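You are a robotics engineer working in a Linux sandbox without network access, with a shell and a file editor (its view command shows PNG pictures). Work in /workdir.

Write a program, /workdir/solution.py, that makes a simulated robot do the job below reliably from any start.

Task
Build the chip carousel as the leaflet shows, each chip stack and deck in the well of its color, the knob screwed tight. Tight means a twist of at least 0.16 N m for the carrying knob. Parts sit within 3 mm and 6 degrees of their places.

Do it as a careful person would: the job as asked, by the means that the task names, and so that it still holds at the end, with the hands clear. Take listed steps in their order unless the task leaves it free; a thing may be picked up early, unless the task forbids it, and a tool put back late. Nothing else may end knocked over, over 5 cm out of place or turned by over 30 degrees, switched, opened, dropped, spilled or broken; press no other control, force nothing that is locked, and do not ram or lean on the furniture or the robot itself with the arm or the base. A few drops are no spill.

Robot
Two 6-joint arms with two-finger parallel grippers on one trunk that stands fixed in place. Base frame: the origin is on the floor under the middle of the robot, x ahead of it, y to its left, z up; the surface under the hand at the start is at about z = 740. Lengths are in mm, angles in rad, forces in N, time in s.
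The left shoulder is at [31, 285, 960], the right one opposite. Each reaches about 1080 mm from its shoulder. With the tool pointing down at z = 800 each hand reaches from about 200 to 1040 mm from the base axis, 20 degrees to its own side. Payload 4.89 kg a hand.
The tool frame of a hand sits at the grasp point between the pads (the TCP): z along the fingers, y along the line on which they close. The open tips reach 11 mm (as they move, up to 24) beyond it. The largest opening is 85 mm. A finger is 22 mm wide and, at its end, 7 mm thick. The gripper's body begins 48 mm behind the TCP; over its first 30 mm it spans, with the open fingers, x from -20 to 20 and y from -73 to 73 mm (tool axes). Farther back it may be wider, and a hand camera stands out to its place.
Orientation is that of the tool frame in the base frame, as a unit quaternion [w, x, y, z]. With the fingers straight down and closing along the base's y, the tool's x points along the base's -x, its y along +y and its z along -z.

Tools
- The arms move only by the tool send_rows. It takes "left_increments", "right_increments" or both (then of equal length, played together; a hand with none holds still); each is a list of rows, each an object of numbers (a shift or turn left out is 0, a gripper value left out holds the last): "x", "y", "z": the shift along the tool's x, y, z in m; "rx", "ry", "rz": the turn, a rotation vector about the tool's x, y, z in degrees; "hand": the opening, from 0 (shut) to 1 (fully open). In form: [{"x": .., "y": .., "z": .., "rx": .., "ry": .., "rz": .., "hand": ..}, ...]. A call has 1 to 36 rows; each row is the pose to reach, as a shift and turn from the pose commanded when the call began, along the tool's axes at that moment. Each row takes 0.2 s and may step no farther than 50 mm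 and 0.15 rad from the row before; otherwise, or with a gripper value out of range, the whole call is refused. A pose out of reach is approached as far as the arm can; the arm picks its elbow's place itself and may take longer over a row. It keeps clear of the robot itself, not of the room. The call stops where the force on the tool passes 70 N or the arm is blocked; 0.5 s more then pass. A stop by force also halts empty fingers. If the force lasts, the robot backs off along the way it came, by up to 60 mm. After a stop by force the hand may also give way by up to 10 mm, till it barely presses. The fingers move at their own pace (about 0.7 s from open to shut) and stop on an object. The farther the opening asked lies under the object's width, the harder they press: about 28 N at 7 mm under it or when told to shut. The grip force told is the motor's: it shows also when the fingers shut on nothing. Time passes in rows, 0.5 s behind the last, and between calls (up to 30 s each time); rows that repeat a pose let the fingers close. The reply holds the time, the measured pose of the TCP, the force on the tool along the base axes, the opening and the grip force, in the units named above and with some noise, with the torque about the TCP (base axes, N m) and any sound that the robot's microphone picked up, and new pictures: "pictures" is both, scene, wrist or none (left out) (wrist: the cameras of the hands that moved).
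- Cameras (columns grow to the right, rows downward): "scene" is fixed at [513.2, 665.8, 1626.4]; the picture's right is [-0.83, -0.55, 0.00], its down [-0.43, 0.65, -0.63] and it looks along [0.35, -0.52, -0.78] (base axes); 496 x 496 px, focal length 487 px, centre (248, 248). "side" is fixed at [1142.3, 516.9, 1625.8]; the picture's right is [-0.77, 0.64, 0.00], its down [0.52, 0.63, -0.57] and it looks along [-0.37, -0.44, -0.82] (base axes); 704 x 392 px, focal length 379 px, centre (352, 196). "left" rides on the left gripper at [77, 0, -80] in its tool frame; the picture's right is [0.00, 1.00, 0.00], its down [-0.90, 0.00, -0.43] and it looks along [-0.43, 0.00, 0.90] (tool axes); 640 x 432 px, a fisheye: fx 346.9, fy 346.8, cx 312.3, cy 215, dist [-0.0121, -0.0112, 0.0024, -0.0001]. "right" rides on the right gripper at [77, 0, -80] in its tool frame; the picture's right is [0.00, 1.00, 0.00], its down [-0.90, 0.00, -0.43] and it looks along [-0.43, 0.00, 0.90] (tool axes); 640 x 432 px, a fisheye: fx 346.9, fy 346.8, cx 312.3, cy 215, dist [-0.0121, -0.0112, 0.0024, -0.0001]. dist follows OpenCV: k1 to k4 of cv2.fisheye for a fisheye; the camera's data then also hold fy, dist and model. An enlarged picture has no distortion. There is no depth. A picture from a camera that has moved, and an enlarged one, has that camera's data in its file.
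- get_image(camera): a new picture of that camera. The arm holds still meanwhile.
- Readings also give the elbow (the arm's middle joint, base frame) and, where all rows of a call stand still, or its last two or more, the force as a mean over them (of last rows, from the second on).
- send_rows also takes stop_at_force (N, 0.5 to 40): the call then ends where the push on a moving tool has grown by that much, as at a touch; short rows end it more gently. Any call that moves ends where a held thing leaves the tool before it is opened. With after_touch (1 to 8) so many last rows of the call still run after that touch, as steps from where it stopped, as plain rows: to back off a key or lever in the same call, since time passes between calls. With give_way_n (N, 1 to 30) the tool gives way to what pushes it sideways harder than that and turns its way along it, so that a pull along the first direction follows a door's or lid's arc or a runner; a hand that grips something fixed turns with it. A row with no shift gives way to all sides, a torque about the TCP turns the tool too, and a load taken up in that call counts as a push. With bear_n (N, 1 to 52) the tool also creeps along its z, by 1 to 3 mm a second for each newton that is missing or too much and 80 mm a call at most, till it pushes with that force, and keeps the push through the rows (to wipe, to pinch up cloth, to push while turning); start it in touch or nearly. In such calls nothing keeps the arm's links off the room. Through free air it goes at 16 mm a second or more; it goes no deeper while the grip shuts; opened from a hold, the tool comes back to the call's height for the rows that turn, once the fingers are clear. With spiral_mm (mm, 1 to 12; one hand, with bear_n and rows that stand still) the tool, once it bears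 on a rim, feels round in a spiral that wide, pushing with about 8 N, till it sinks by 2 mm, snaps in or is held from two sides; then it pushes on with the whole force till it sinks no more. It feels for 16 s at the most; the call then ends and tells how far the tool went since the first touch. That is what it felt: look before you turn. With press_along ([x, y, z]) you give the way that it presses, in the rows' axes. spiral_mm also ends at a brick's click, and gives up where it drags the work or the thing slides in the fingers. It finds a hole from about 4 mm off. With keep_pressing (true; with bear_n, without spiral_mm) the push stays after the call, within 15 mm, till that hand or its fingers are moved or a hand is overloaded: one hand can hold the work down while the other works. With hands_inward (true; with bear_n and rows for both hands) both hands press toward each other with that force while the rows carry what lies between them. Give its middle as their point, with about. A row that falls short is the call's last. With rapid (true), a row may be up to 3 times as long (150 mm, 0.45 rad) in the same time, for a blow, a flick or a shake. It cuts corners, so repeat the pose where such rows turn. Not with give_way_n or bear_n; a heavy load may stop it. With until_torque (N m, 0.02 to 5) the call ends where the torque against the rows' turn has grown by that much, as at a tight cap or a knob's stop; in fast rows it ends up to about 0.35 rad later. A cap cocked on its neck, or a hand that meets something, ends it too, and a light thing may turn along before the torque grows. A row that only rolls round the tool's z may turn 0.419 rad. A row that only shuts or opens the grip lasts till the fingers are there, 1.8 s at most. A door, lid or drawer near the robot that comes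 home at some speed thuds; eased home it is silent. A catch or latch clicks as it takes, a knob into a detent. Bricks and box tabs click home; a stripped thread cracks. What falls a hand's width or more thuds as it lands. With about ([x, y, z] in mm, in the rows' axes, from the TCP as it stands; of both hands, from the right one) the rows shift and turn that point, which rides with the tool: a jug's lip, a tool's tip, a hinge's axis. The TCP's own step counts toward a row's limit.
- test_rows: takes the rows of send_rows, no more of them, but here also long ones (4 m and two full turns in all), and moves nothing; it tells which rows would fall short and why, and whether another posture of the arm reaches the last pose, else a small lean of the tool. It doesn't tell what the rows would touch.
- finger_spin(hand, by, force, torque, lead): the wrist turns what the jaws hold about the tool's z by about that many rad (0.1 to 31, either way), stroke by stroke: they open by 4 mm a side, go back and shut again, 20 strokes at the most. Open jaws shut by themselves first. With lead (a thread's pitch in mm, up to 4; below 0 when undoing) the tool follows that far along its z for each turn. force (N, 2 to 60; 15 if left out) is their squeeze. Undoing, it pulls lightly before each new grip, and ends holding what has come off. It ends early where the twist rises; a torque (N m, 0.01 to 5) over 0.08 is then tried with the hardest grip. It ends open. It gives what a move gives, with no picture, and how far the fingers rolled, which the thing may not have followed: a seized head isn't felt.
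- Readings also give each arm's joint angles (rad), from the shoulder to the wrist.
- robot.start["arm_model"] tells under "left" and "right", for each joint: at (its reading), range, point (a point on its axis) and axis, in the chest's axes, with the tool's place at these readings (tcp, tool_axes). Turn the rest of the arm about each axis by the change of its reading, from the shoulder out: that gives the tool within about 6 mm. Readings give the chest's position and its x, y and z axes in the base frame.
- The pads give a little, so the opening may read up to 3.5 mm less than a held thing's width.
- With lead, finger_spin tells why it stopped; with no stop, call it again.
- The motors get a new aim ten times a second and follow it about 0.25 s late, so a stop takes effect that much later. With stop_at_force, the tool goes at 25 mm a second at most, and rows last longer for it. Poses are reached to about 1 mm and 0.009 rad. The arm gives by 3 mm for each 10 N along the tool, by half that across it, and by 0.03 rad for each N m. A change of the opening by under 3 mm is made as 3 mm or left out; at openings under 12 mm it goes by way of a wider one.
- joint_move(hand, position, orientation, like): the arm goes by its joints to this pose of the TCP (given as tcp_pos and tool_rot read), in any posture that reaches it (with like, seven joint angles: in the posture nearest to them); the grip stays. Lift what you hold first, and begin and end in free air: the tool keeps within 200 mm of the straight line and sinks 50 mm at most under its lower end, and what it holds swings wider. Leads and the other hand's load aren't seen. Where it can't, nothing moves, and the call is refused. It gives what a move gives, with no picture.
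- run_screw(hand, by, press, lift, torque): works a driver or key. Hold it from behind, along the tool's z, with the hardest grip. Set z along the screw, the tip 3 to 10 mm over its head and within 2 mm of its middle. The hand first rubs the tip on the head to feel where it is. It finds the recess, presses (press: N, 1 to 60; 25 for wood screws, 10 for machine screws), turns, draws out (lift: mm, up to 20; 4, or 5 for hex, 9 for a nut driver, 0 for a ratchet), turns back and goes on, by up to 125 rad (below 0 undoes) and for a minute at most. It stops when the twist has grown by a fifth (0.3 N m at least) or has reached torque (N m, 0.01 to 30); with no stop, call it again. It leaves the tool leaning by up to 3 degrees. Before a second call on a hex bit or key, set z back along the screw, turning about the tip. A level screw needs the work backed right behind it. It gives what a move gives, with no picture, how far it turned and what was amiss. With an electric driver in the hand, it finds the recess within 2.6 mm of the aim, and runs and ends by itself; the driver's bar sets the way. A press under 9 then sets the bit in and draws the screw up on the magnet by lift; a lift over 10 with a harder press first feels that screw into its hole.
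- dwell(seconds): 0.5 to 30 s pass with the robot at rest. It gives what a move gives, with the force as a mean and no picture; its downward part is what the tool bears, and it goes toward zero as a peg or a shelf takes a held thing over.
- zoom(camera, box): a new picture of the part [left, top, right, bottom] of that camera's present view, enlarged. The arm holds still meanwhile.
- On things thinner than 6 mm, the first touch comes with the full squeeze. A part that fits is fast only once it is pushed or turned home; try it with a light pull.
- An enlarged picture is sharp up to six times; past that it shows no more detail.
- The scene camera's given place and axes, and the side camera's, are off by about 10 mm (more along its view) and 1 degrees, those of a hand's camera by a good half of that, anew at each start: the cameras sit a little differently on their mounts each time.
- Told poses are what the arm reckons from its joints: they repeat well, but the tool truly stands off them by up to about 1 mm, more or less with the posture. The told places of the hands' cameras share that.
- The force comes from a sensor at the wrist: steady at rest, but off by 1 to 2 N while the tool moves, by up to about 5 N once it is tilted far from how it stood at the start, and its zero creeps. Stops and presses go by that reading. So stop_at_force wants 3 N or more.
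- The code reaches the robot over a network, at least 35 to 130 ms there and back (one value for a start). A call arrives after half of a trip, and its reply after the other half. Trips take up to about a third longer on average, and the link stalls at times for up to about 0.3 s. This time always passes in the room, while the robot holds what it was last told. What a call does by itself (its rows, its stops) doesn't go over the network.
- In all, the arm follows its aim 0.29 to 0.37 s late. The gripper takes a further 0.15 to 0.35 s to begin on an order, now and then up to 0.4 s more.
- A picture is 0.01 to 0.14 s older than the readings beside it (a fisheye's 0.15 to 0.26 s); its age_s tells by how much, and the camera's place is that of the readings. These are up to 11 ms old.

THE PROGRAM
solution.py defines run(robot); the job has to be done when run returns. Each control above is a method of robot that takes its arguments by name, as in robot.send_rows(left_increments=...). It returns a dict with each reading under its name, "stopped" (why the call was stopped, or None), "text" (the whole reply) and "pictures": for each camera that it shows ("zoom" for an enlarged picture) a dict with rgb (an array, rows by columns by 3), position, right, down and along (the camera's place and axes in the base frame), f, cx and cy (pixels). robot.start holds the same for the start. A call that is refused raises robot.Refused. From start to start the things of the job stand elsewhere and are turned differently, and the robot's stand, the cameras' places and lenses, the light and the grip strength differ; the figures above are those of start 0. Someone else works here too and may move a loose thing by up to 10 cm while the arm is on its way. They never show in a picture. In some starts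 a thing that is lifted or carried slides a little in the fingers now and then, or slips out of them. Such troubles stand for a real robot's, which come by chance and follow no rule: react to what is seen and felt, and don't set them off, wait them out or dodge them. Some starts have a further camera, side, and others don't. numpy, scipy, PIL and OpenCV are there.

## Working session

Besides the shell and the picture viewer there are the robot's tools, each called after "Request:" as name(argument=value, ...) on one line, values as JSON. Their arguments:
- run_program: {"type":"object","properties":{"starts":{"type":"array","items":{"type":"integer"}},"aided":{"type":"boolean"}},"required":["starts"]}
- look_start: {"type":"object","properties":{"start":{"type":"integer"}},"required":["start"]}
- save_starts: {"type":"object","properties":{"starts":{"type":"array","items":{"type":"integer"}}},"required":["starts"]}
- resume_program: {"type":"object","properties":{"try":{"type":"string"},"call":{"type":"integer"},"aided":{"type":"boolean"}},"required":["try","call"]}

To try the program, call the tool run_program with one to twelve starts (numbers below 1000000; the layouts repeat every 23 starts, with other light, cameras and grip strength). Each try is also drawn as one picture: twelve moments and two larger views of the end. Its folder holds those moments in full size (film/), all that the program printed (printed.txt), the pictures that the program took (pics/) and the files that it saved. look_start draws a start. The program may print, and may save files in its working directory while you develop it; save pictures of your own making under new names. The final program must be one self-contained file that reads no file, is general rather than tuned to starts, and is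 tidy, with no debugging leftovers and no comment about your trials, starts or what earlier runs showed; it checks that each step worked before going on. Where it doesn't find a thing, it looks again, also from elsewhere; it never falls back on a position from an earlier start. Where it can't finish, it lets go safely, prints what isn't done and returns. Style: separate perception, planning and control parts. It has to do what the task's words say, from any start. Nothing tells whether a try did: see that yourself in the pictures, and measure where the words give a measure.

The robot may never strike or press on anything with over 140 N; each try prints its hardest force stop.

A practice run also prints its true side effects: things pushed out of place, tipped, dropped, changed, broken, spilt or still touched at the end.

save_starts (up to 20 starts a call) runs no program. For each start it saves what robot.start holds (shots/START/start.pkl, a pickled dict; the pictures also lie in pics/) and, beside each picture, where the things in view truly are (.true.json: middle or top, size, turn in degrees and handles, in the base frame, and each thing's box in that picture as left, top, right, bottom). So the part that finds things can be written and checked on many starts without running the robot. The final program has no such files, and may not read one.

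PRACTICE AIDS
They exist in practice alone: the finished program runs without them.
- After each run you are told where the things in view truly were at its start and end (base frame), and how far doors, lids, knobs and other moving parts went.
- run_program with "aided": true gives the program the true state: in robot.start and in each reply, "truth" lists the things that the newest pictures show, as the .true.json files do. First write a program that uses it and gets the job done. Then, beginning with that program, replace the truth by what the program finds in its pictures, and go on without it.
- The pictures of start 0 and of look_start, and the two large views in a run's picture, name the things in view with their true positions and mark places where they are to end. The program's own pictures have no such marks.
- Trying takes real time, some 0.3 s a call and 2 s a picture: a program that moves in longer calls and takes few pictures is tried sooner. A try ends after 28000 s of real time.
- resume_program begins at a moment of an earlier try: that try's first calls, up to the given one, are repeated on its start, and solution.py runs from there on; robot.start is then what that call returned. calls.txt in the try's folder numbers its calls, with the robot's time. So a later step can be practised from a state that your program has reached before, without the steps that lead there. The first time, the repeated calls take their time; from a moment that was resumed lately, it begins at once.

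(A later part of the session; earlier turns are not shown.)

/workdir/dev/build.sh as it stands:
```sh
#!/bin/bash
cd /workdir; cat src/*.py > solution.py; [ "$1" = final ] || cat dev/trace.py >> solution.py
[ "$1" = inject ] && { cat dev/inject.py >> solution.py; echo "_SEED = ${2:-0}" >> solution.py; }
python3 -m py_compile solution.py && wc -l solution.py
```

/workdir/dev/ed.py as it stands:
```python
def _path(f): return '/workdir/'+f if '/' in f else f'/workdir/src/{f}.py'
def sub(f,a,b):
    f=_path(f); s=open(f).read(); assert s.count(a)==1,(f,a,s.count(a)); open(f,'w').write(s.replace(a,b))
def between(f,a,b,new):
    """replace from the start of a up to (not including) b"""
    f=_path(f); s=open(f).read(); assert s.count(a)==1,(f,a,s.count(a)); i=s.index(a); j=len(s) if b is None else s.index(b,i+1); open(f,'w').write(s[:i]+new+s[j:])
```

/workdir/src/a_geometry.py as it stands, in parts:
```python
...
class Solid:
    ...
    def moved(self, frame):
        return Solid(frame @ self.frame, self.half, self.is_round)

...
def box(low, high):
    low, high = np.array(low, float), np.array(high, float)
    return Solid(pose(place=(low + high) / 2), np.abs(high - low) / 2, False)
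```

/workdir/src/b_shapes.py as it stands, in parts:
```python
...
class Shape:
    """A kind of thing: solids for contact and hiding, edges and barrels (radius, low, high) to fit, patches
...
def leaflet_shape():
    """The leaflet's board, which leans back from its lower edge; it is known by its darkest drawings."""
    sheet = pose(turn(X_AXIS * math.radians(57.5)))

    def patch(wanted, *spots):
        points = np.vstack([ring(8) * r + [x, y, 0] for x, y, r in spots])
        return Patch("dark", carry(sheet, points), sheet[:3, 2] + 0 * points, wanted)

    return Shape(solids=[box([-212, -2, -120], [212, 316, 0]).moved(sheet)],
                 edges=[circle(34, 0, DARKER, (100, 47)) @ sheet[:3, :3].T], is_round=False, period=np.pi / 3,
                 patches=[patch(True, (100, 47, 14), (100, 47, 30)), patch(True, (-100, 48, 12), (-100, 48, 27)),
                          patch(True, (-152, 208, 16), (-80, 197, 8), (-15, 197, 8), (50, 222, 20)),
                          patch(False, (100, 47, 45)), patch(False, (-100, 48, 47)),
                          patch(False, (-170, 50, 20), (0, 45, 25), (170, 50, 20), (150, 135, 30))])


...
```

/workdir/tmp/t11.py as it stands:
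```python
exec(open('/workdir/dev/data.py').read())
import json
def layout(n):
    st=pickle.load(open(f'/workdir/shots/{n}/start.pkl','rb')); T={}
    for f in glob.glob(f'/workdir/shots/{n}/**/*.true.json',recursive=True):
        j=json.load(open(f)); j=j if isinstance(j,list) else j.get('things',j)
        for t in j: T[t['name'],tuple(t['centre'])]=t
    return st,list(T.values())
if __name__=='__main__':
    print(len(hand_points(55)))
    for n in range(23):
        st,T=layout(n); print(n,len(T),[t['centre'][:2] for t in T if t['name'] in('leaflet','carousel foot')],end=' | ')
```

```bash
cd /workdir; cat src/f_job.py
```

```text
# ======================================================================================================
# The job
# ======================================================================================================

class Job:
    """Looks, plans and acts, part after part, and checks each step before it takes the next."""

    ATTEMPTS = 10
    MOST_SLIDE = 12.0  # how far a part may have slid in the fingers unseen
    TIGHT, PITCH = 0.25, 1.25  # the knob's torque in N m, and its thread's pitch

    def __init__(self, robot):
        readings = dict(robot.start)
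        self.hands = {side: Hand(robot, side, readings) for side in SIDES}
        self.scene, self.active = Scene(), self.hands["right"]
        self.planner = self.taken_from = None

    # ---------------------------------------------------------------------------------------- travelling

    def reach(self, hand, opening=None):
        """The room for a hand and its load, with the other arm where it stands."""
        other = self.hands["left" if hand.side == "right" else "right"]
        solids = self.scene.solids(hand.part) + arm_solids(other.arm, other.tool)
        if opening:
            return Reach(hand.arm, solids, opening)
        if hand.part:
            return Reach(hand.arm, solids, hand.opening, carry(hand.hold, hand.part.shape.skin[::3]))
        return Reach(hand.arm, solids, hand.opening)

    def go(self, hand, goal):
        if gap_between(hand.tool, goal)[0] > 1:
            path = self.reach(hand).route(hand.tool, goal)
            if path is None:
                raise Trouble(f"the {hand.side} arm has no clear way")
            hand.move(path)

    def use(self, hand):
        """Park the other arm."""
        for other in self.hands.values():
            if other is not hand and gap_between(other.tool, PARKED[other.side])[0] > 15:
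                self.go(other, PARKED[other.side])
        self.active = hand

    def go_look(self, points, about, avoid=()):
        """Bring a camera to where it shows the points, which belong to the part about; returns its hand."""
        target, options = points.mean(axis=0), []
        for hand in [self.active] if self.active.part else self.hands.values():
            riding = finger_solids(hand.opening)
            if hand.part:
                riding += [solid.moved(hand.hold) for solid in hand.part.shape.solids]
                tools = sidelong_poses(hand.tool, target)
                costs = np.linalg.norm(tools[:, :3, 3] - target, axis=1) / 250
            else:
                tools, distance, lean = camera_poses(target, [250, 320, 400, 500], [0.15, 0.4, 0.65, 0.9],
                                                     np.arange(-np.pi, np.pi, 0.35))
                costs = distance / 250 + (lean - 0.4) ** 2 + 0.8 * (hand is not self.active)
            reach = self.reach(hand) if hand is self.active else Reach(hand.arm, self.scene.solids(), hand.opening)
            found = viewpoint(reach, hand.tool, tools, costs, points, self.scene.solids(about, hand.part), riding, avoid)
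            options += [(*found, hand)] if found else []
        if not options:
            raise Trouble("there is no place from which to see it")
        tool, _, hand = min(options, key=lambda option: option[1])
        self.use(hand)
        self.go(hand, tool)
        return hand

    # ---------------------------------------------------------------------------------------- looking

    def tour(self, hand, tools):
        """Go to each of the poses to which there is a clear way."""
        self.use(hand)
        for tool in tools:
            path = self.reach(hand).route(hand.tool, tool)
            if path is not None:
                hand.move(path)
                yield tool

    def survey(self, hand, turns):
        return [hand.picture() for _ in self.tour(hand, survey_poses(hand.side, turns))]

    def calibrate(self, hand, views):
        """Find out how a hand's camera sits, by circling a part that its survey shows; returns whether it did."""
        for part in self.scene.parts:
            part.frame = None
        identify_all([ToneMap(view) for view in views], self.scene, self.scene.parts)
        handy = hand.arm.base + [560, -150 * SIDES[hand.side], -200]
        targets = [part for part in self.scene.loose if part.frame is not None and part.shape in (DRUM, STACK)]
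        for part in sorted(targets, key=lambda p: np.linalg.norm(p.middle - handy) - 150 * (p.shape is DRUM))[:3]:
            blockers, points = self.scene.solids(part), part.middle + 1.25 * (part.outline - part.middle)
            close_ups = [hand.close_up(points) for _ in self.tour(hand, orbit(self.reach(hand), part.middle))]
            if len(close_ups) > 4:
                frame = fit_mount(close_ups, part.shape, part.frame, blockers)
                supports = [fit_pose([view], part.shape, on_table(part.shape, frame, 0.3, 0.003, 0.2), blockers)[1]
                            for view in close_ups]
                if np.sort(supports)[1] > 0.5:
                    return True
                hand.mount.frame = CAMERA_MOUNT
        return False

    def take_stock(self):
        """Calibrate the cameras and find every part."""
        views = []
        for hand in (self.hands["right"], self.hands["left"]):
            for turns in range(3):
                own = self.survey(hand, turns)
                if self.calibrate(hand, own):
                    break
            views += own
        for part in self.scene.parts:
            part.frame = None
        identify_all([ToneMap(view) for view in views], self.scene, self.scene.parts)
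        self.find_missing(self.scene.carousel)
        centres = np.float32([part.middle[:2] for part in [self.scene.carousel, *self.scene.loose] if part.frame is not None])
        self.planner = Planner([hand.arm for hand in self.hands.values()], cv2.convexHull(centres)[:, 0])

    def find_missing(self, wanted):
        """Look for the parts whose places aren't known. One that was sought in vain waits until it is wanted."""
        for part in [self.scene.carousel, *self.scene.loose]:
            if part.frame is None and (part is wanted or not part.was_sought):
                part.was_sought = not self.find(part)
        if self.scene.carousel.frame is None:
            raise DeadEnd("the carousel isn't to be seen")

    def find(self, part):
        """Look for a part in its seat, round where it was last, then everywhere; returns whether it was found."""
        scene, last_at, maps, tried = self.scene, part.last_at, [], []
        if part in scene.step and last_at is not None and scene.is_over_carousel(last_at):
            hand = self.go_look(carry(scene.carousel.frame @ seat_of(part).frame, part.shape.skin[::4]), part)
            self.measure(hand, scene.carousel, 3.0)
            if self.is_seated(hand, part):
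                return True
        for turns in range(0 if last_at is not None else 3, 5):
            if turns < 3:
                hand = self.go_look(last_at * [1, 1, 0] + ring(12) * 90 + (TABLE_Z + 20) * UP, part, tried)
                tried.append(hand.tool)
                maps, area = maps + [ToneMap(hand.picture(), scene.leaflet.solids)], last_at[:2] + [[-170], [170]]
            else:
                hands = sorted(self.hands.values(), key=lambda hand: hand is not self.active)
                views = [view for hand in hands for view in self.survey(hand, turns + 1)]
                maps, area = [ToneMap(view, scene.leaflet.solids) for view in views], WORK_AREA
            part.frame = identify(maps, part, scene.solids(part), area)
            if part.frame is not None and self.inspect(part):
                return True
        return False

    def inspect(self, part):
        """Measure a part from close by; returns whether it's there. A stack's top is the top of its label."""
        tried = []
        for _ in range(3):
            hand = self.go_look(part.outline, part, tried)
            tried.append(hand.tool)
            view = hand.close_up(part.middle + 1.2 * (part.outline - part.middle))
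            frame, support, count = fit_resting(view, part.shape, part.frame, 5.0, self.scene.solids(part), True)
            if count < 30:
                continue
            if support < 0.5:
                break
            lead = label_lead(view, frame) if part.shape is STACK else 1.0
            part.frame, part.is_inspected = frame @ pose(OVERTURNED if lead < 0 else np.eye(3)), True
            if abs(lead) > 0.1:
                break
        if not part.is_inspected:
            part.lose()
        return part.is_inspected

    def measure(self, hand, part, shift):
        """Refine a resting part's pose from where the hand is; returns whether enough of it shows."""
        view = hand.close_up(part.outline)
        frame, support, count = fit_resting(view, part.shape, part.frame, shift, self.scene.solids(part))
        if count >= 30 and support < 0.45:
            part.lose()
            raise Trouble(f"the {part.name} isn't where it was")
        if count >= 30:
            part.frame = frame
        return count >= 30

    def measure_hold(self, hand):
        """Refine how the held part lies between the fingers."""
        view = hand.close_up(hand.part.outline)
        frame, support, count = fit_held(view, hand.part.shape, hand.hold)
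        if count > 20 and support > 0.45:
            hand.hold = inverse(view.tool) @ frame
            hand.part.frame = hand.tool @ hand.hold

    def glance(self, hand, but):
        """Make sure that the other loose parts in view are where they were."""
        view = hand.picture()
        gone = [part for part in self.scene.loose
                if part is not but and part.frame is not None and is_gone(view, part, self.scene.solids(part))]
        for part in gone:
            part.lose()
        if gone:
            raise Trouble(f"the {gone[0].name} isn't where it was")

    # ---------------------------------------------------------------------------------------- handling

    def pick(self, hand, part, transfer):
        """Come down over a part, correcting by what the camera shows, grip it and lift it."""
        part.frame, grasp = transfer.start, inverse(transfer.start) @ transfer.pick
        self.use(hand)
        hand.open_to(open_for(transfer.grip.width))
        self.go(hand, shifted(transfer.pick, transfer.pick_rise * UP))
        self.glance(hand, part)
        self.measure(hand, part, 3.0)
        if gap_between(part.frame, transfer.start)[0] > 8 or gap_between(part.frame, transfer.start)[1] > 0.15:
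            raise Trouble("it lies otherwise than planned for")
        hand.glide(shifted(part.frame @ grasp, transfer.pick_rise * UP))
        if hand.feel_to(shifted(part.frame @ grasp, 2 * UP), 4.0):
            part.is_inspected = False
            raise Trouble("the fingers met something on their way down")
        self.measure(hand, part, 1.5)
        if gap_between(part.frame @ grasp, hand.tool)[0] > 7:
            raise Trouble("it lies otherwise than planned for")
        hand.feel_to(part.frame @ grasp, 2.0)
        hand.grip(part, transfer.grip.width)
        self.taken_from = part.frame
        hand.glide(shifted(hand.tool, transfer.pick_rise * UP), 12.0)

    def aim(self, hand, ends, entry, costs=0.0):
        """Which of the end poses the hand can bring its part to, as it holds it now."""
        choice = placement(self.reach(hand, open_for(hand.width)), hand.part.shape, hand.hold, ends, entry, hand.tool, costs)
        if choice is None:
            raise Trouble("the hand has no room to set it down as it holds it")
        return choice

    def let_go(self, hand, part, clear=0.0):
        """Open the fingers and go straight up, past the part's top and at least as far as would lift it to a height."""
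        rise = max(part.shape.top(part.frame) + 55 - hand.tool[2, 3], clear - part.shape.bottom(part.frame), 50)
        hand.open_to(open_for(hand.width))
        hand.glide(shifted(hand.tool, rise * UP), 12.0)

    def set_down(self, hand, end):
        """Stand or lay the held part on the table. Where it touches early, it may have slid in the fingers."""
        part = hand.part
        self.go(hand, hand.over(end, TABLE_Z + 35))
        self.glance(hand, part)
        for allowance in (2.5, 2.5, self.MOST_SLIDE):
            self.measure_hold(hand)
            self.aim(hand, end[None], TABLE_Z + 20)
            hand.glide(hand.over(end, TABLE_Z + 25))
            if not hand.feel_to(hand.over(end, TABLE_Z + 8), 4.0):
                hand.feel_to(hand.over(end, TABLE_Z - 4), 0.8)
            if part.shape.bottom(part.frame) < TABLE_Z + allowance:
                part.frame = end
                return self.let_go(hand, part)
            hand.glide(hand.over(end, TABLE_Z + 35), 8.0)
        raise Trouble("something lies in the way on the table")

    def line_up(self, hand, end):
        """Bring the held part to just above the rim of its guide, by sight; returns the pose that it is to take."""
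        carousel, seat, hover = self.scene.carousel, seat_of(hand.part), TABLE_Z + SPINDLE_TOP + 25
        self.go(hand, hand.over(end, hover))
        if not self.measure(hand, carousel, 3.0):
            self.measure(self.go_look(carousel.outline, carousel), carousel, 3.0)
            self.go(hand, hand.over(end, hover))
        self.measure_hold(hand)
        choice = self.aim(hand, seat.ends(carousel.frame), TABLE_Z + SPINDLE_TOP)
        self.go(hand, hand.over(seat.ends(carousel.frame)[choice], hover))
        if hand.feel_to(hand.over(seat.ends(carousel.frame)[choice], TABLE_Z + seat.entry + 12), 5.0):
            raise Trouble("it met something above its seat")
        self.measure(hand, carousel, 1.5)
        self.measure_hold(hand)
        end = seat.ends(carousel.frame)[choice]
        self.aim(hand, end[None], TABLE_Z + seat.entry)
        hand.glide(hand.over(end, TABLE_Z + seat.entry + 8))
        return end

    def lower_home(self, hand, end, entry):
        """Lower the held part past the rim of its guide, feeling round where it catches."""
        part, floor = hand.part, hand.part.shape.bottom(end)
        for allowance in (2.0, 2.0, self.MOST_SLIDE, self.MOST_SLIDE):
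            for height, step in ((entry - 8, 1.0), (floor + 6, 4.0), (floor - 4, 0.8)):
                if height < part.shape.bottom(part.frame) and hand.feel_to(hand.over(end, height), step):
                    break
            if part.shape.bottom(part.frame) > floor + allowance:
                self.measure_hold(hand)
            if part.shape.bottom(part.frame) < floor + allowance:
                return
            hand.feel_for_hole()
            end = shifted(end, (part.frame - end)[:3, 3] * [1, 1, 0])
        raise Trouble(f"it stuck {part.shape.bottom(part.frame) - floor:.0f} mm above its seat")

    def screw(self, hand, end, entry):
        """Set the knob on the thread and turn it till it is tight."""
        if np.linalg.norm(hand.hold[:2, 3]) > 2.5 or tilt_of(hand.tool) > 0.05:
            raise Trouble("it has shifted in the fingers")
        hand.feel_to(hand.over(end, entry - 8), 0.8)
        hand.screw(self.PITCH, self.TIGHT)

    def is_seated(self, hand, part):
        """Look whether a part sits in its place on the carousel, and if so make it a member."""
        carousel, seat = self.scene.carousel, seat_of(part)
        expected = carousel.frame @ seat.frame
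        if part.shape is DRUM:
            expected = turned_by_colour([ToneMap(hand.picture())], expected)
        view = hand.close_up(carry(expected, part.shape.skin))
        frame, support, count = fit_seated(view, part.shape, expected, carousel.solids)
        if support < 0.5 or count < 20 or (np.abs(frame - expected)[:3, 3] > [10, 10, 3.5]).any():
            return False
        part.frame = frame
        self.scene.join(part, seat.frame)
        return True

    def set_in(self, hand, end):
        """Set the held part in its place on the carousel, let go, and look that it sits there."""
        part, entry = hand.part, TABLE_Z + seat_of(hand.part).entry
        end = self.line_up(hand, end)
        (self.screw if part.shape is KNOB else self.lower_home)(hand, end, entry)
        part.frame = end
        self.let_go(hand, part, TABLE_Z + SPINDLE_TOP + 25)
        if not self.is_seated(hand, part):
            part.lose()
            raise Trouble("it doesn't sit in its place")

    def back_off(self):
        """After a trouble, go straight up; a part that is still held goes back onto the table as it was taken."""
        hand, rise = self.active, 50.0
        if hand.part and self.scene.is_over_carousel(hand.part.middle):
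            rise = max(TABLE_Z + SPINDLE_TOP + 25 - hand.part.shape.bottom(hand.part.frame), 0)
        hand.follow(straight(hand.tool, shifted(hand.tool, rise * UP), 8.0))
        if hand.part:
            rest = shifted(self.taken_from, -self.taken_from[:3, 3] * [1, 1, 0] - TABLE_Z * UP)
            ends, costs = self.planner.table_ends(hand.part.shape, rest[None], self.scene.solids(hand.part), self.taken_from[:3, 3])
            self.set_down(hand, ends[self.aim(hand, ends, TABLE_Z + 20, costs)])

    def choose(self, part):
        """The part to move next on the way to setting one in, with its transfer; that is None if there is no way.
        What lies in the drum's way is moved aside, and so is a part that is too hemmed in to be turned over."""
        planner, scene = self.planner, self.scene
        for other in scene.under_drum() if part.shape is DRUM else ():
            transfer = (other.is_inspected or self.inspect(other)) and planner.aside(other, scene.solids(other))
            if transfer:
                return other, transfer
        solids = scene.solids(part)
        return part, planner.next_transfer(part, part.frame, scene.carousel.frame, solids) or planner.aside(part, solids)

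    def carry_out(self, part, transfer):
        hand = self.hands[transfer.side]
        try:
            self.pick(hand, part, transfer)
            (self.set_in if transfer.is_final else self.set_down)(hand, transfer.end)
        except Trouble:
            part.setbacks.append(transfer)
            raise

    def install(self, part):
        """Take a part to its seat, by way of the table where the grip has to change; returns whether it's there."""
        is_troubled = False
        for _ in range(self.ATTEMPTS):
            try:
                if is_troubled:
                    self.back_off()
                is_troubled = False
                if part.frame is not None and not part.is_inspected:
                    self.inspect(part)
                self.find_missing(part)
                if part in self.scene.loose and part.frame is not None:
                    mover, transfer = self.choose(part)
                    if transfer is None:
                        break
                    self.carry_out(mover, transfer)
                if part not in self.scene.loose or part.frame is None:
                    break
            except Trouble as trouble:
                print(f"{part.name}: {trouble}")
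                is_troubled = True
        if is_troubled:
            self.back_off()
        return part not in self.scene.loose

    def build(self):
        self.take_stock()
        while self.scene.loose:
            if not any(self.install(part) for part in self.scene.step):
                raise DeadEnd(f"found no way to set in the {self.scene.step[0].name}")

    def withdraw(self):
        """Go up, set down what is still held, if need be on whatever lies below, and take both hands away."""
        hand = self.active
        for _ in range(3):
            with contextlib.suppress(Trouble):
                self.back_off()
            if not hand.part:
                break
        else:
            hand.feel_to(shifted(hand.tool, (TABLE_Z - hand.part.shape.bottom(hand.part.frame)) * UP), 2.0)
            self.let_go(hand, hand.part)
        self.use(None)


def run(robot):
    job = Job(robot)
    for step in (job.build, job.withdraw):
        try:
            step()
        except (Trouble, DeadEnd, robot.Refused) as reason:
            print(f"Stopped: {reason}")
    left = [part.name for part in job.scene.loose]
    print("Not done: " + ", ".join(left) if left else "The carousel is built and its knob is tight.")
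```

```bash
cd /workdir; cat tmp/t26.py; cat tmp/t21.py; cat dev/replay.py; cat dev/summ.py; ls runs | tail -15; ls
```

```text
import sys; sys.argv=sys.argv[:1]
exec(open('/workdir/dev/data.py').read())
for run in RUNS[:6]:
    V,M,truth=loadcal(run); maps=[ToneMap(v) for k,v in V.items() if k.startswith('surv')]
    p=Scene().leaflet; lt=[t for t in truth if t['name']=='leaflet']
    found=search(maps,p,turned_rests(LEAFLET),[])
    print(run[-7:],len(maps),lt and (leafframe(lt[0])[:2,3],lt[0]['yaw']),[(f[:2,3],round(float(s),2)) for f,s in found[:2]],end=' ')
    f=identify(maps,p,[]); print(None if f is None else f[:3,3])
    if found:
        fr=found[0][0]; points=carry(fr,LEAFLET.skin[::len(LEAFLET.skin)//20])
        views=sorted((m.view for m in maps),key=lambda v:-v.shows(points).mean()/np.linalg.norm(v.eye-points[0]))[:2]
        print('   ',fit_pose(views,LEAFLET,on_table(LEAFLET,fr,4,.03))[1:],LEAFLET.bottom(fr),fr[2,3],LEAFLET.bottom(pose()))
import sys; A=sys.argv[1:]; sys.argv=sys.argv[:1]
exec(open('/workdir/dev/replay.py').read())
import collections
R=collections.defaultdict(list); t0=time.process_time()
for run in sorted(glob.glob('/workdir/runs/013_*'))[::2]+sorted(glob.glob('/workdir/runs/012_*'))[:2]:
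    F=fits(os.path.basename(run))
    for d in F.values():
        if d['who'].split(':')[0] not in A[0].split(',') or (len(A)>1 and d['name'] not in A[1].split(',')): continue
        v=d['view'](); sh=d['shape']()
        if d['who'].startswith('held'): f,s,c=fit_held(v,sh,inverse(d['tool'])@d['guess'])
        elif d['who'].startswith('seat'): f,s,c=fit_seated(v,sh,d['guess'],d['bl'])
        else: f,s,c=fit_resting(v,sh,d['guess'],5.0 if 'inspect' in d['who'] else 3.0,d['bl'],'inspect' in d['who'])
        if c<20: continue
        e0,e1=terr(d,d['frame'],sh),terr(d,f,sh)
        R[d['who'],d['name']].append([d['support'],s,np.linalg.norm(e0),np.linalg.norm(e1)])
        if np.linalg.norm(e1)>np.linalg.norm(e0)+1 or gap_between(f,d['frame'])[0]>2 or (f[:3,2]@d['frame'][:3,2])<.998: print(run[-12:],d['n'],d['who'],d['name'],round(d['support'],2),round(s,2),c,e0,e1,np.degrees(gap_between(f,d['frame'])[1]).round(1))
for k,v in sorted(R.items()):
    v=np.array(v); print(*k,len(v),'sup',np.percentile(v[:,0],[0,50]),np.percentile(v[:,1],[0,50]),'err',np.percentile(v[:,2],[50,100]),np.percentile(v[:,3],[50,100]))
print(time.process_time()-t0)
exec(open('/workdir/dev/data.py').read())
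NS=dict(FOOT=FOOT,RACE=RACE,DRUM=DRUM,DECK=DECK,STACK=STACK,COVER=COVER,KNOB=KNOB,LEAF=LEAFLET)
TN=dict(FOOT='carousel foot',ASM='carousel foot',RACE='ball race',DRUM='chip drum',DECK='card deck',STACK='chip stack',COVER='deck cover',KNOB='carrying knob')
def fits(run):
    out=[]
    for d in pickle.load(open(f'/workdir/runs/{run}/fits.pkl','rb')):
        def mk(d=d):
            m=Mount(); m.frame=d['mount']; A=d['tool'][:3,:3]@CAMERA_MOUNT[:3,:3]
            pic=dict(right=A[:,0],down=A[:,1],along=A[:,2],rgb=cv2.imdecode(d['jpg'],1),f=d['focus'][0],fy=d['focus'][1],cx=d['centre'][0]+.5,cy=d['centre'][1]+.5,dist=d['bend'],model='fisheye' if d['bend'] is not None else None)
            return View(pic,d['tool'][:3,3],d['opening'],m)
        d['view']=mk; d['shape']=lambda d=d: Assembly([(NS[n],a) for n,a in d['members']]) if d['name']=='ASM' else NS[d['name']]
        d['bl']=[Solid(*b) for b in d['blockers']]; out.append(d)
    return {d['n']:d for d in out}
def terr(d,f,sh):
    mid=carry(f,[sh.middle])[0]; c=[np.array(t['centre']) for t in d['truth'] if t['name']==TN[d['name']]]
    return min((mid-x for x in c),key=np.linalg.norm) if c else np.full(3,np.nan)
def refit(d,free=None,show=False):
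    v=d['view'](); sh=d['shape'](); f,s,c=fit_pose([v],sh,free or d['free'],d['bl'])
    print(f"#{d['n']} {d['who']} {d['name']} s{d['support']:.2f}->{s:.2f} c{c} err{terr(d,d['frame'],sh)}->{terr(d,f,sh)} tilt{np.degrees(np.arccos(np.clip(f[2,2],-1,1))):.1f}")
    return draw(v,[(sh,f)],bl=d['bl']) if show else f
if __name__=='__main__' and len(sys.argv)>1:
    ims=[]
    for a in sys.argv[1:]:
        run,ns=a.split(':'); F=fits(run)
        for n in (F if ns=='all' else map(int,ns.split(','))): ims.append(refit(F[n],show=True))
    mont(ims[:12],min(len(ims),3 if len(ims)<7 else 4),h=560 if len(ims)<7 else 420)
import sys,re,glob,numpy as np,collections
run=sys.argv[1]; D=collections.defaultdict(list); G=collections.defaultdict(list)
for f in sorted(glob.glob(f'/workdir/runs/{run}_start*/trace.txt')):
    for l in open(f):
        m=re.search(r'FIT#(\d+) ([\w:]+) (\w+) s([\d.]+) c(\d+)(?:.*ERR\[(.*?)\])?',l)
        if m: D[m[2],m[3]].append([float(m[4]),float(m[5]),*(map(float,m[6].split()) if m[6] else [0,0,0]),int(re.search(r'start(\d+)',f)[1]),int(m[1])])
        m=re.search(r'GLANCE (\w+) ([\d.]+) (\d+) (\d+) fake ([\d.]+)',l)
        if m: G[m[1]].append([float(m[2]),float(m[5])])
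for k,v in sorted(D.items()):
    v=np.array(v); v=v[v[:,1]>0]
    if not len(v): continue
    e=np.hypot(v[:,2],v[:,3]); w=v[np.argsort(v[:,0])[:3]]
    print(*k,len(v),'sup',np.percentile(v[:,0],[10,50]).round(2),'worst',' '.join(f'{x[0]:.2f}@{x[5]:.0f}#{x[6]:.0f}' for x in w),'cnt',v[:,1].min(),*(('exy',np.percentile(e,[50,90,100]).round(1),'ez',np.percentile(v[:,4],[0,50,100]).round(1)) if e.any() else ()))
if len(sys.argv)>2:
  for k,v in sorted(G.items()):
    v=np.array(v); print('glance',k,len(v),np.percentile(v[:,0],[0,2,10,50]).round(2),'fake',np.percentile(v[:,1],[50,90,98,100]).round(2))
014_start116
014_start117
014_start118
014_start96
015_start109
015_start112
015_start113
016_start23
016_start24
016_start25
016_start26
016_start27
016_start28
016_start29
016_start30
__pycache__
dev
pics
runs
shots
solution.py
src
start0
tmp
```

View /workdir/start0/pics/000_scene.png

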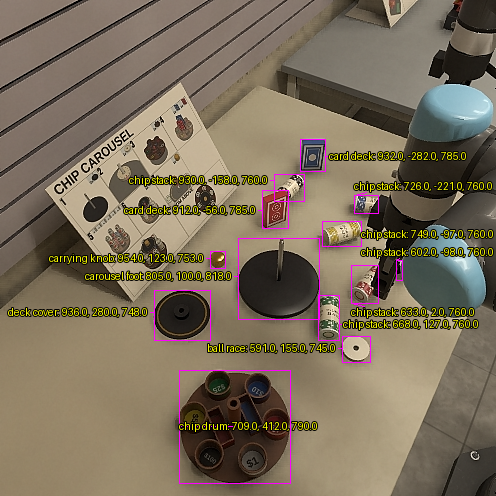

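```bash
cd /workdir; cat dev/data.py | head -60; python3 - <<'E'
exec(open('/workdir/dev/ed.py').read())
sub('b_shapes','''    return Shape(solids=[box([-212, -2, -120], [212, 316, 0]).moved(sheet)],
''','''    return Shape(solids=[box([-212, 4, -6], [212, 316, 0]).moved(sheet), box([-212, 90, 0], [212, 200, 130])],
''')
E
dev/build.sh final; sed -i 's/RUNS\[:6\]/RUNS/' tmp/t26.py; time python3 tmp/t26.py
```

```text
import pickle,glob,sys,os,time
sys.path.insert(0,'/workdir/dev')
from mont import mont
for f in sorted(glob.glob('/workdir/src/[a-d]*.py')): exec(compile(open(f).read(),f,'exec'))
np.set_printoptions(precision=2,suppress=True,linewidth=200)
SH={'carousel foot':FOOT,'ball race':RACE,'chip drum':DRUM,'card deck':DECK,'chip stack':STACK,'deck cover':COVER,'carrying knob':KNOB}
def tframe(t):
    c=np.array(t['centre']); a=math.radians(t['yaw'])
    if t['name']=='chip stack':
        if t['tilt']<45: return pose(yawed(a),c)
        return pose(yawed(a)@turn([np.pi/2,0,0]),[*c[:2],759.4]) if 0 else pose(yawed(a+STACKYAW)@turn([0,np.pi/2,0]),[*c[:2],759.4])
    if t['name']=='card deck': return pose(yawed(a),[*c[:2],785.5])
    return pose(yawed(a),[*c[:2],740])
STACKYAW=np.pi/2
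def load(run):
    d=pickle.load(open(run+'/log.pkl','rb')); M={'left':Mount(),'right':Mount()}; V={}
    for l in d['log']:
        if l[1]=='scene': continue
        v=View(l[2],l[3][:3,3],l[4] if l[0].startswith('fing') else 85,M[l[1]]); v.hand=l[1]; v.t=l[4] if len(l)>4 else None; V[l[0]]=v
    return V,M,d['truth']
def blockers(truth,t): return [s.moved(tframe(o)) for o in truth if o['name'] in SH and o['centre']!=t['centre'] for s in SH[o['name']].solids]
def draw(v,items,scale=1,gamma=.7,bl=(),past=False):
    im=cv2.resize((255*(v.rgb[:,:,::-1]/255.)**gamma).astype(np.uint8),None,fx=scale,fy=scale,interpolation=cv2.INTER_CUBIC)
    for sh,fr in items:
        s=EdgeScan(v,sh,fr,1.5,bl,past).match(.4)
        ok=(np.abs(s.found)<.7+.35/s.mm)&(s.weight>.3)
        for u,o in zip((s.pixels+.5)*scale-.5,ok):
            cv2.circle(im,(int(round(u[0]*16)),int(round(u[1]*16))),14,(0,255,0) if o else (0,0,255),-1,cv2.LINE_AA,4)
    return im
def mdelta(m):
    D=inverse(CAMERA_MOUNT)@m.frame; return np.r_[D[:3,3],turn_vector(D[:3,:3])*1000]
RUNS=sorted(glob.glob('/workdir/runs/007_*'))
def loadcal(run):
    V,M,truth=load(run); mounts=pickle.load(open('/workdir/tmp/mounts.pkl','rb'))
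    for h in M: M[h].frame=mounts[run,h]
    return V,M,truth

def allparts():
    return [Part('drum',DRUM),Part('foot',FOOT),Part('leaflet',LEAFLET),Part('cover',COVER)]+[Part(c+' deck',DECK,c) for c in SLOTS]+[Part(c+' stack',STACK,c) for c in('red','blue','green','yellow','black','white')]+[Part('race',RACE),Part('knob',KNOB)]
def leafframe(t): return pose(yawed(math.radians(t['yaw'])),[*t['centre'][:2],740])@pose(place=[0,-96.5,0])
def err(p,f,truth):
    c=[(np.linalg.norm(((leafframe(t) if p.shape is LEAFLET else tframe(t))[:3,3]-f[:3,3])),i) for i,t in enumerate(truth) if SH.get(t['name'],LEAFLET if t['name']=='leaflet' else None) is p.shape]
    return min(c) if c else (-1,-1)
1907 solution.py
start24 8 (array([941.56,  37.63]), -88.0) [(array([938.,  40.]), 0.88), (array([962.,  32.]), 0.72)] [940.63  36.57 740.18]
    (np.float32(0.793959), 170) 740.0 740.0 0.0
start25 8 (array([860.5,  55. ]), -90.0) [(array([858.,  48.]), 0.9), (array([866.,  72.]), 0.78)] [859.54  53.07 740.24]
    (np.float32(0.8788115), 170) 740.0 740.0 0.0
start26 8 (array([1007.5,  250. ]), -90.0) [(array([1010.,  248.]), 0.88), (array([1018.,  272.]), 0.74)] [1008.66  248.96  740.04]
    (np.float32(0.64745635), 170) 740.0 740.0 0.0
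start27 8 (array([989.51, 189.32]), -89.0) [(array([986., 192.]), 0.88), (array([1010.,  184.]), 0.74)] [990.15 187.68 740.26]
    (np.float32(0.78826636), 170) 740.0 740.0 0.0
start28 8 (array([1007.5,  150. ]), -90.0) [(array([1010.,  152.]), 0.89), (array([986., 144.]), 0.72)] [1006.29  147.84  740.22]
    (np.float32(0.8315358), 170) 740.0 740.0 0.0
start29 8 (array([961.51, 182.32]), -89.0) [(array([962., 184.]), 0.88), (array([970., 208.]), 0.73)] [963.53 180.79 740.14]
    (np.float32(0.62033415), 170) 740.0 740.0 0.0
start30 8 (array([1061.51,   42.32]), -89.0) [(array([1066.,   40.]), 0.87), (array([1074.,   64.]), 0.74)] [1066.23   42.09  739.89]
    (np.float32(0.8133311), 137) 740.0 740.0 0.0
start31 8 (array([1059.5,  123. ]), -90.0) [(array([1058.,  120.]), 0.9), (array([1082.,  112.]), 0.74)] [1058.43  119.08  740.11]
    (np.float32(0.871178), 170) 740.0 740.0 0.0
start32 8 (array([1043.56,  108.63]), -88.0) [(array([1042.,  112.]), 0.87), (array([1066.,  104.]), 0.76)] [1044.45  108.7   740.16]
    (np.float32(0.68208575), 150) 740.0 740.0 0.0
start38 8 (array([1057.5,  150. ]), -90.0) [(array([1058.,  152.]), 0.87), (array([1082.,  144.]), 0.72)] [1056.75  147.61  740.13]
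    (np.float32(0.9216133), 170) 740.0 740.0 0.0
start40 8 (array([1056.51,  252.68]), -91.0) [(array([1058.,  256.]), 0.88), (array([1082.,  264.]), 0.74)] [1056.11  254.92  740.11]
    (np.float32(0.5769229), 170) 740.0 740.0 0.0
start41 8 (array([1013.5,  204. ]), -90.0) [(array([1010.,  200.]), 0.88), (array([1018.,  224.]), 0.79)] [1011.07  203.92  740.24]
    (np.float32(0.90151393), 170) 740.0 740.0 0.0
real	0m27.382s
user	0m28.817s
sys	0m0.636s
```

```bash
cd /workdir; cat tmp/t12.py; cat tmp/t24.py; ls shots | tr '\n' ' '
```

```text
__name__='x'; exec(open('/workdir/tmp/t11.py').read())
LF={int(r[-2:])%23:[t for t in pickle.load(open(r+'/log.pkl','rb'))['truth'] if t['name']=='leaflet'] for r in RUNS}
rng=np.random.default_rng(int(os.environ.get('SEED',0)))
for n in map(int,sys.argv[1:]):
    st,T=layout(n); t0=time.time(); arms=[Arm(h,st) for h in('left','right')]
    cols=['white','red','blue','green','yellow','black']; dc=['red','blue']; P=[]; rng.shuffle(cols); rng.shuffle(dc)
    for t in T:
        if t['name']=='leaflet': continue
        sh=SH[t['name']]; p=Part(t['name'].split()[1][:4],sh,cols.pop() if sh is STACK else dc.pop() if sh is DECK else None); p.frame=tframe(t)
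        if sh is STACK and rng.random()<.5: p.frame=p.frame@pose(OVERTURNED)
        P.append(p)
    foot=[p for p in P if p.shape is FOOT][0]; P.remove(foot)
    lt=[t for t in T if t['name']=='leaflet'] or LF.get(n) or [dict(yaw=-90,centre=[max(foot.frame[0,3]+335,max(p.frame[0,3] for p in P if abs(p.frame[1,3]-foot.frame[1,3])<250)+135),foot.frame[1,3]])]
    leaf=Part('l',LEAFLET); leaf.frame=leafframe(lt[0])
    outline=cv2.convexHull(np.float32([p.frame[:2,3] for p in P+[foot]]))[:,0]
    pl=Planner(arms,outline); members=[(FOOT,pose())]; car=foot; out=[]; worst=0
    for p in sorted(P,key=lambda p:([RACE,DRUM,DECK,STACK,COVER,KNOB].index(p.shape),np.linalg.norm(p.middle-foot.middle))):
        s=p.name[:2]+':'
        for k in range(4):
            solids=[x for q in P+[car,leaf] if q is not p for x in q.solids]; t1=time.time()
            tr=pl.next_transfer(p,p.frame,car.frame,solids); worst=max(worst,time.time()-t1)
            if tr is None: s+='FAIL'+str(p.frame[:2,3]); break
            arm=arms[tr.side=='right']; hold=inverse(tr.pick)@tr.start; place=tr.end@inverse(hold)
            rt=Reach(arm,solids,tr.grip.width,carry(hold,p.shape.skin[::3])).route(shifted(tr.pick,tr.pick_rise*UP),shifted(place,tr.end_rise*UP))
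            s+=f'{tr.side[0].upper()}{np.degrees(tilt_of(tr.pick)):.0f}/{np.degrees(tilt_of(place)):.0f}'+('' if rt is not None else 'NOROUTE')+('>' if not tr.is_final else '')
            p.frame=tr.end
            if tr.is_final: break
        P.remove(p)
        if p.shape is DRUM and tr: car.frame=shifted(p.frame,-28*UP)
        members.append((p.shape,seat_of(p).frame)); car.shape=Assembly(members); out.append(s)
    print(n,f'{time.time()-t0:.0f}s/{worst:.0f}',' '.join(out),flush=True)
import sys; A=sys.argv[1:]; sys.argv=sys.argv[:1]
__name__='x'; exec(open('/workdir/tmp/t11.py').read())
rng=np.random.default_rng(int(A[2]) if len(A)>2 else 0)
shape={'knob':KNOB,'deck':DECK,'stack':STACK,'race':RACE,'cover':COVER}[A[0]]
for n in rng.permutation(23)[:int(A[1])]:
    st,T=layout(n); arms=[Arm(h,st) for h in('left','right')]
    P=[t for t in T if t['name']!='leaflet']; foot=[t for t in P if t['name']=='carousel foot'][0]
    outline=cv2.convexHull(np.float32([t['centre'][:2] for t in P]))[:,0]; pl=Planner(arms,outline)
    sc=Scene(); sc.carousel.frame=pose(yawed(rng.random()*6.3),[*foot['centre'][:2],740])
    p=[q for q in sc.loose if q.shape is shape][0]
    for q in sc.loose[:sc.loose.index(p)]: q.frame=sc.carousel.frame@seat_of(q).frame; sc.join(q,seat_of(q).frame)
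    sc.leaflet.frame=leafframe(dict(yaw=-90,centre=[foot['centre'][0]+350,foot['centre'][1]]))
    s=''
    for rest in shape.rests[-1:] if len(shape.rests)>1 else shape.rests:
        while 1:
            t=[t for t in P if SH[t['name']] is shape]; at=np.array(t[rng.integers(len(t))]['centre'][:2])+rng.normal(size=2)*50
            p.frame=pose(yawed(rng.random()*6.3),[*at,740])@rest
            if min(x.distance(p.outline).min() for x in sc.solids(p))>3: break
        s+=f' | {at.round()} d{np.linalg.norm(at-foot["centre"][:2]):.0f} '
        for k in range(6):
            t1=time.time(); solids=sc.solids(p); tr=pl.next_transfer(p,p.frame,sc.carousel.frame,solids) or pl.aside(p,solids)
            if tr is None: s+='FAIL'; break
            arm=arms[tr.side=='right']; hold=inverse(tr.pick)@tr.start; place=tr.end@inverse(hold)
            rt=Reach(arm,solids,tr.grip.width,carry(hold,p.shape.skin[::3])).route(shifted(tr.pick,tr.pick_rise*UP),shifted(place,tr.end_rise*UP))
            s+=f'{tr.side[0].upper()}{np.degrees(tilt_of(tr.pick)):.0f}/{np.degrees(tilt_of(place)):.0f}'+('' if rt is not None else 'NOROUTE')+(f'({time.time()-t1:.0f}s)>' if not tr.is_final else '')
            p.frame=tr.end
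            if tr.is_final: break
    print(n,s,flush=True)
0 1 10 11 12 13 14 15 16 17 18 19 2 20 21 22 3 4 5 6 7 8 9 
```

```bash
cd /workdir; (SEED=5 OMP_NUM_THREADS=1 OPENBLAS_NUM_THREADS=1 python3 tmp/t12.py 0 1 2 3 4 5 6 7 8 9 10 11 > tmp/o1.txt 2>&1 &  SEED=6 OMP_NUM_THREADS=1 OPENBLAS_NUM_THREADS=1 python3 tmp/t12.py 12 13 14 15 16 17 18 19 20 21 22 > tmp/o2.txt 2>&1; wait); cat tmp/o1.txt tmp/o2.txt
```

```text
0 13s/1 ra:L40/40 dr:L0/0 de:L20/20 de:R0/0>L10/10 st:L40/50>L0/0 st:L40/50>L0/0 st:L40/50>L10/10 st:L30/60>L0/0 st:R37/55>L20/20 st:L40/50>L0/0 co:L0/0 kn:L30/30>L0/0
1 11s/1 ra:L40/40 dr:L0/0 de:L0/0 de:L10/10 st:L45/45>L0/0 st:L40/50>L0/0 st:R40/50>L10/10 st:R40/50>L0/0 st:R45/45>L0/0 st:R32/60>L10/10 co:L0/0 kn:L0/0
2 16s/2 ra:L40/40 dr:L0/0 de:L0/0 de:R0/0 st:L40/50>L0/0 st:R45/45>L0/0 st:L30/60>L0/0 st:L40/50>L0/0 st:R30/60>L0/0 st:R45/45>L0/0 co:L0/0 kn:L0/0
3 14s/3 ra:L40/40 dr:L0/0 de:L0/0 de:L0/0 st:L32/60>L0/0 st:L20/20>L50/40>L0/0 st:L45/45>L0/0 st:R45/45>L0/0 st:L40/50>L0/0 st:L30/60>L0/0 co:L0/0 kn:L0/0
4 11s/1 ra:L40/40 dr:L0/0 de:L0/0 de:L20/20 st:L42/50>L0/0 st:L32/60>L0/0 st:L32/60>L0/0 st:L40/50>L0/0 st:L45/45>L0/0 st:L45/45>L0/0 co:L0/0 kn:L0/0
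5 13s/2 ra:L40/40 dr:L0/0 de:L0/0 de:R10/10 st:L32/60>L0/0 st:L32/60>L0/0 st:L40/50>L0/0 st:R40/50>L10/10 st:R40/50>L0/0 st:L35/55>L0/0 co:L0/0 kn:L10/10>L0/0
6 22s/6 ra:L40/40 dr:L0/0 de:L0/0 de:L0/0 st:L10/10>L45/45>L0/0 st:L30/60>L0/0 st:L40/50>L0/0 st:L50/40>L0/0 st:L10/10>L45/45>L0/0 st:L45/45>L0/0 co:L0/0 kn:L0/0
7 11s/1 ra:L40/40 dr:L0/0 de:L0/0 de:R0/0>L0/0 st:L30/60>L0/0 st:R42/55>L10/10 st:L30/60>L10/10 st:R30/60>L0/0 st:L50/40>L0/0 st:R40/50>L10/10 co:L20/20 kn:R0/0
8 12s/3 ra:L40/40 dr:L0/0 de:R0/0>L10/10 de:R20/20 st:L38/60>L0/0 st:L45/45>L0/0 st:L54/40>L20/20 st:R40/50>L10/10 st:R45/45>L0/0 st:R35/55>L10/10 co:L10/10 kn:L0/0
9 12s/1 ra:L40/40 dr:L0/0 de:L10/10 de:L10/10 st:L35/55>L0/0 st:L45/45>L0/0 st:R38/60>L0/0 st:R40/50>L0/0 st:R45/45>L0/0 st:R40/50>L0/0 co:L0/0 kn:L0/0
10 19s/6 ra:L40/40 dr:L0/0 de:L0/0 de:L0/0 st:L30/60>L0/0 st:L35/55>L0/0 st:L35/55>L0/0 st:L45/45>L0/0 st:R10/10>L45/45>L0/0 st:L45/45>L0/0 co:L0/0 kn:L0/0
11 11s/1 ra:L40/40 dr:L0/0 de:L10/10 de:L0/0 st:L32/60>L0/0 st:L30/60>L0/0 st:L40/50>L0/0 st:R40/50>L10/10 st:R40/50>L10/10 st:R40/50>L0/0 co:L10/10 kn:L10/10>L0/0
12 13s/1 ra:L40/40 dr:L0/0 de:L0/0 de:L20/20 st:L32/60>L0/0 st:L30/60>L0/0 st:R30/60>L0/0 st:L30/60>L0/0 st:L35/55>L0/0 st:R45/45>L0/0 co:L0/0 kn:L0/0
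13 12s/1 ra:L40/40 dr:L0/0 de:L0/0 de:R0/0 st:R40/50>L20/20 st:R40/50>L10/10 st:L40/50>L10/10 st:L45/45>L0/0 st:R45/45>L0/0 st:R40/50>L20/20 co:L0/0 kn:L0/0
14 12s/1 ra:L40/40 dr:L0/0 de:L10/10 de:L0/0 st:L35/55>L0/0 st:R40/50>L0/0 st:L50/40>L0/0 st:R30/60>L0/0 st:R30/60>L0/0 st:R32/60>L0/0 co:L0/0 kn:L0/0
15 19s/4 ra:L40/40 dr:L0/0 de:L0/0 de:R30/30>L0/0 st:L42/50>L0/0 st:L42/55>L0/0 st:L16/10>L45/45>L0/0 st:R45/45>L0/0 st:R42/40>L45/45>L0/0 st:R40/50>L10/10 co:L10/10 kn:R0/0>L0/0
16 13s/2 ra:L40/40 dr:L0/0 de:L0/0 de:L0/0 st:L30/60>L0/0 st:R45/45>L0/0 st:L45/45>L0/0 st:L40/50>L0/0 st:L37/55>L0/0 st:L45/45>L0/0 co:L0/0 kn:L0/0
17 13s/2 ra:L40/40 dr:L0/0 de:L0/0 de:R50/50>L0/0 st:L40/50>L0/0 st:L35/55>L0/0 st:L40/50>L0/0 st:L45/45>L0/0 st:R50/40>L10/10 st:L45/45>L0/0 co:L10/10 kn:R10/10>L0/0
18 17s/5 ra:L40/40 dr:L0/0 de:L10/10 de:L0/0 st:L38/60>L0/0 st:L38/60>L0/0 st:L32/60>L0/0 st:L30/60>L0/0 st:R32/60>L0/0 st:R40/50>L0/0 co:L0/0 kn:L0/0
19 11s/1 ra:L40/40 dr:L0/0 de:L10/10 de:L20/20 st:L38/60>L0/0 st:L40/50>L0/0 st:L45/45>L0/0 st:R30/60>L0/0 st:L30/60>L0/0 st:L40/50>L0/0 co:L0/0 kn:L0/0
20 14s/3 ra:L40/40 dr:L0/0 de:L0/0 de:R10/10>L0/0 st:L30/60>L0/0 st:L30/60>L0/0 st:L20/20>L45/45>L0/0 st:L45/45>L10/10 st:L45/45>L0/0 st:L40/50>L0/0 co:L10/10 kn:L10/10>L0/0
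21 13s/2 ra:L40/40 dr:L0/0 de:L0/0 de:R0/0>L0/0 st:L30/60>L0/0 st:L35/55>L0/0 st:L30/60>L0/0 st:R42/50>L20/20 st:R30/60>L0/0 st:R45/45>L0/0 co:L0/0 kn:L10/10>L0/0
22 13s/1 ra:L40/40 dr:L0/0 de:L0/0 de:L0/0 st:R40/50>L0/0 st:R40/50>L0/0 st:L35/55>L0/0 st:R45/45>L0/0 st:R40/50>L0/0 st:R50/40>L0/0 co:L0/0 kn:L0/0
```

```bash
cd /workdir; grep -n "past_fingers" src/*.py dev/*.py | cut -c1-170; (OMP_NUM_THREADS=1 OPENBLAS_NUM_THREADS=1 python3 tmp/t21.py seat > tmp/o1.txt 2>&1 & OMP_NUM_THREADS=1 OPENBLAS_NUM_THREADS=1 python3 tmp/t21.py held > tmp/o2.txt 2>&1; wait); cat tmp/o1.txt tmp/o2.txt; grep -h "seat:" runs/016_*/trace.txt | awk '{print $3,$4,$5}' | sort -k2,2 | head -20
```

```text
src/c1_fit.py:78:    def __init__(self, view, shape, frame, reach, blockers=(), past_fingers=False):
src/c1_fit.py:80:        if not past_fingers:
src/c1_fit.py:172:def fit_pose(views, shape, freedom, blockers=(), past_fingers=False):
src/c1_fit.py:180:        return [EdgeScan(v, shape, freedom.frames(amounts), reach, blockers, past_fingers) for v in views]
dev/trace.py:48:def _note(who, views, shape, guess, blockers, f, s, c, past_fingers=False):
dev/trace.py:57:    sc = EdgeScan(v, shape, f, 1.5, blockers, past_fingers)
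seat:is_seated COVER 8 sup [0.84 0.89] [0.83 0.88] err [0.83 1.57] [0.83 1.58]
seat:is_seated DECK 16 sup [0.94 0.96] [0.94 0.96] err [1.38 2.43] [1.4  2.51]
seat:is_seated DRUM 8 sup [0.84 0.87] [0.83 0.87] err [0.72 1.52] [0.71 1.53]
seat:is_seated KNOB 8 sup [0.83 0.88] [0.75 0.87] err [1.5  2.72] [1.5 2.7]
seat:is_seated RACE 8 sup [0.88 0.93] [0.9  0.91] err [1.08 1.73] [1.03 1.75]
seat:is_seated STACK 48 sup [0.68 0.92] [0.69 0.92] err [1.31 2.43] [1.29 2.28]
9.344579934
held:measure_hold COVER 18 sup [0.85 0.89] [0.84 0.87] err [0.76 1.39] [0.77 1.39]
held:measure_hold DECK 34 sup [0.8  0.92] [0.77 0.93] err [1.25 2.81] [1.28 2.87]
held:measure_hold DRUM 22 sup [0.72 0.81] [0.76 0.81] err [1.04 2.28] [1.07 2.28]
held:measure_hold KNOB 17 sup [0.76 0.86] [0.8  0.86] err [1.05 2.28] [1.06 2.36]
held:measure_hold RACE 21 sup [0.67 0.78] [0.69 0.78] err [0.94 2.02] [0.94 1.99]
held:measure_hold STACK 148 sup [0.58 0.86] [0.58 0.86] err [1.08 3.25] [1.09 3.25]
73.55758328099999
STACK s0.33 c177
DECK s0.39 c114
DECK s0.43 c113
STACK s0.45 c202
KNOB s0.48 c37
STACK s0.50 c152
STACK s0.73 c162
STACK s0.75 c164
STACK s0.75 c164
STACK s0.75 c164
STACK s0.77 c162
STACK s0.79 c164
DRUM s0.81 c891
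DRUM s0.81 c894
DRUM s0.82 c898
KNOB s0.82 c75
DRUM s0.83 c894
KNOB s0.84 c76
COVER s0.85 c289
DRUM s0.85 c892
```

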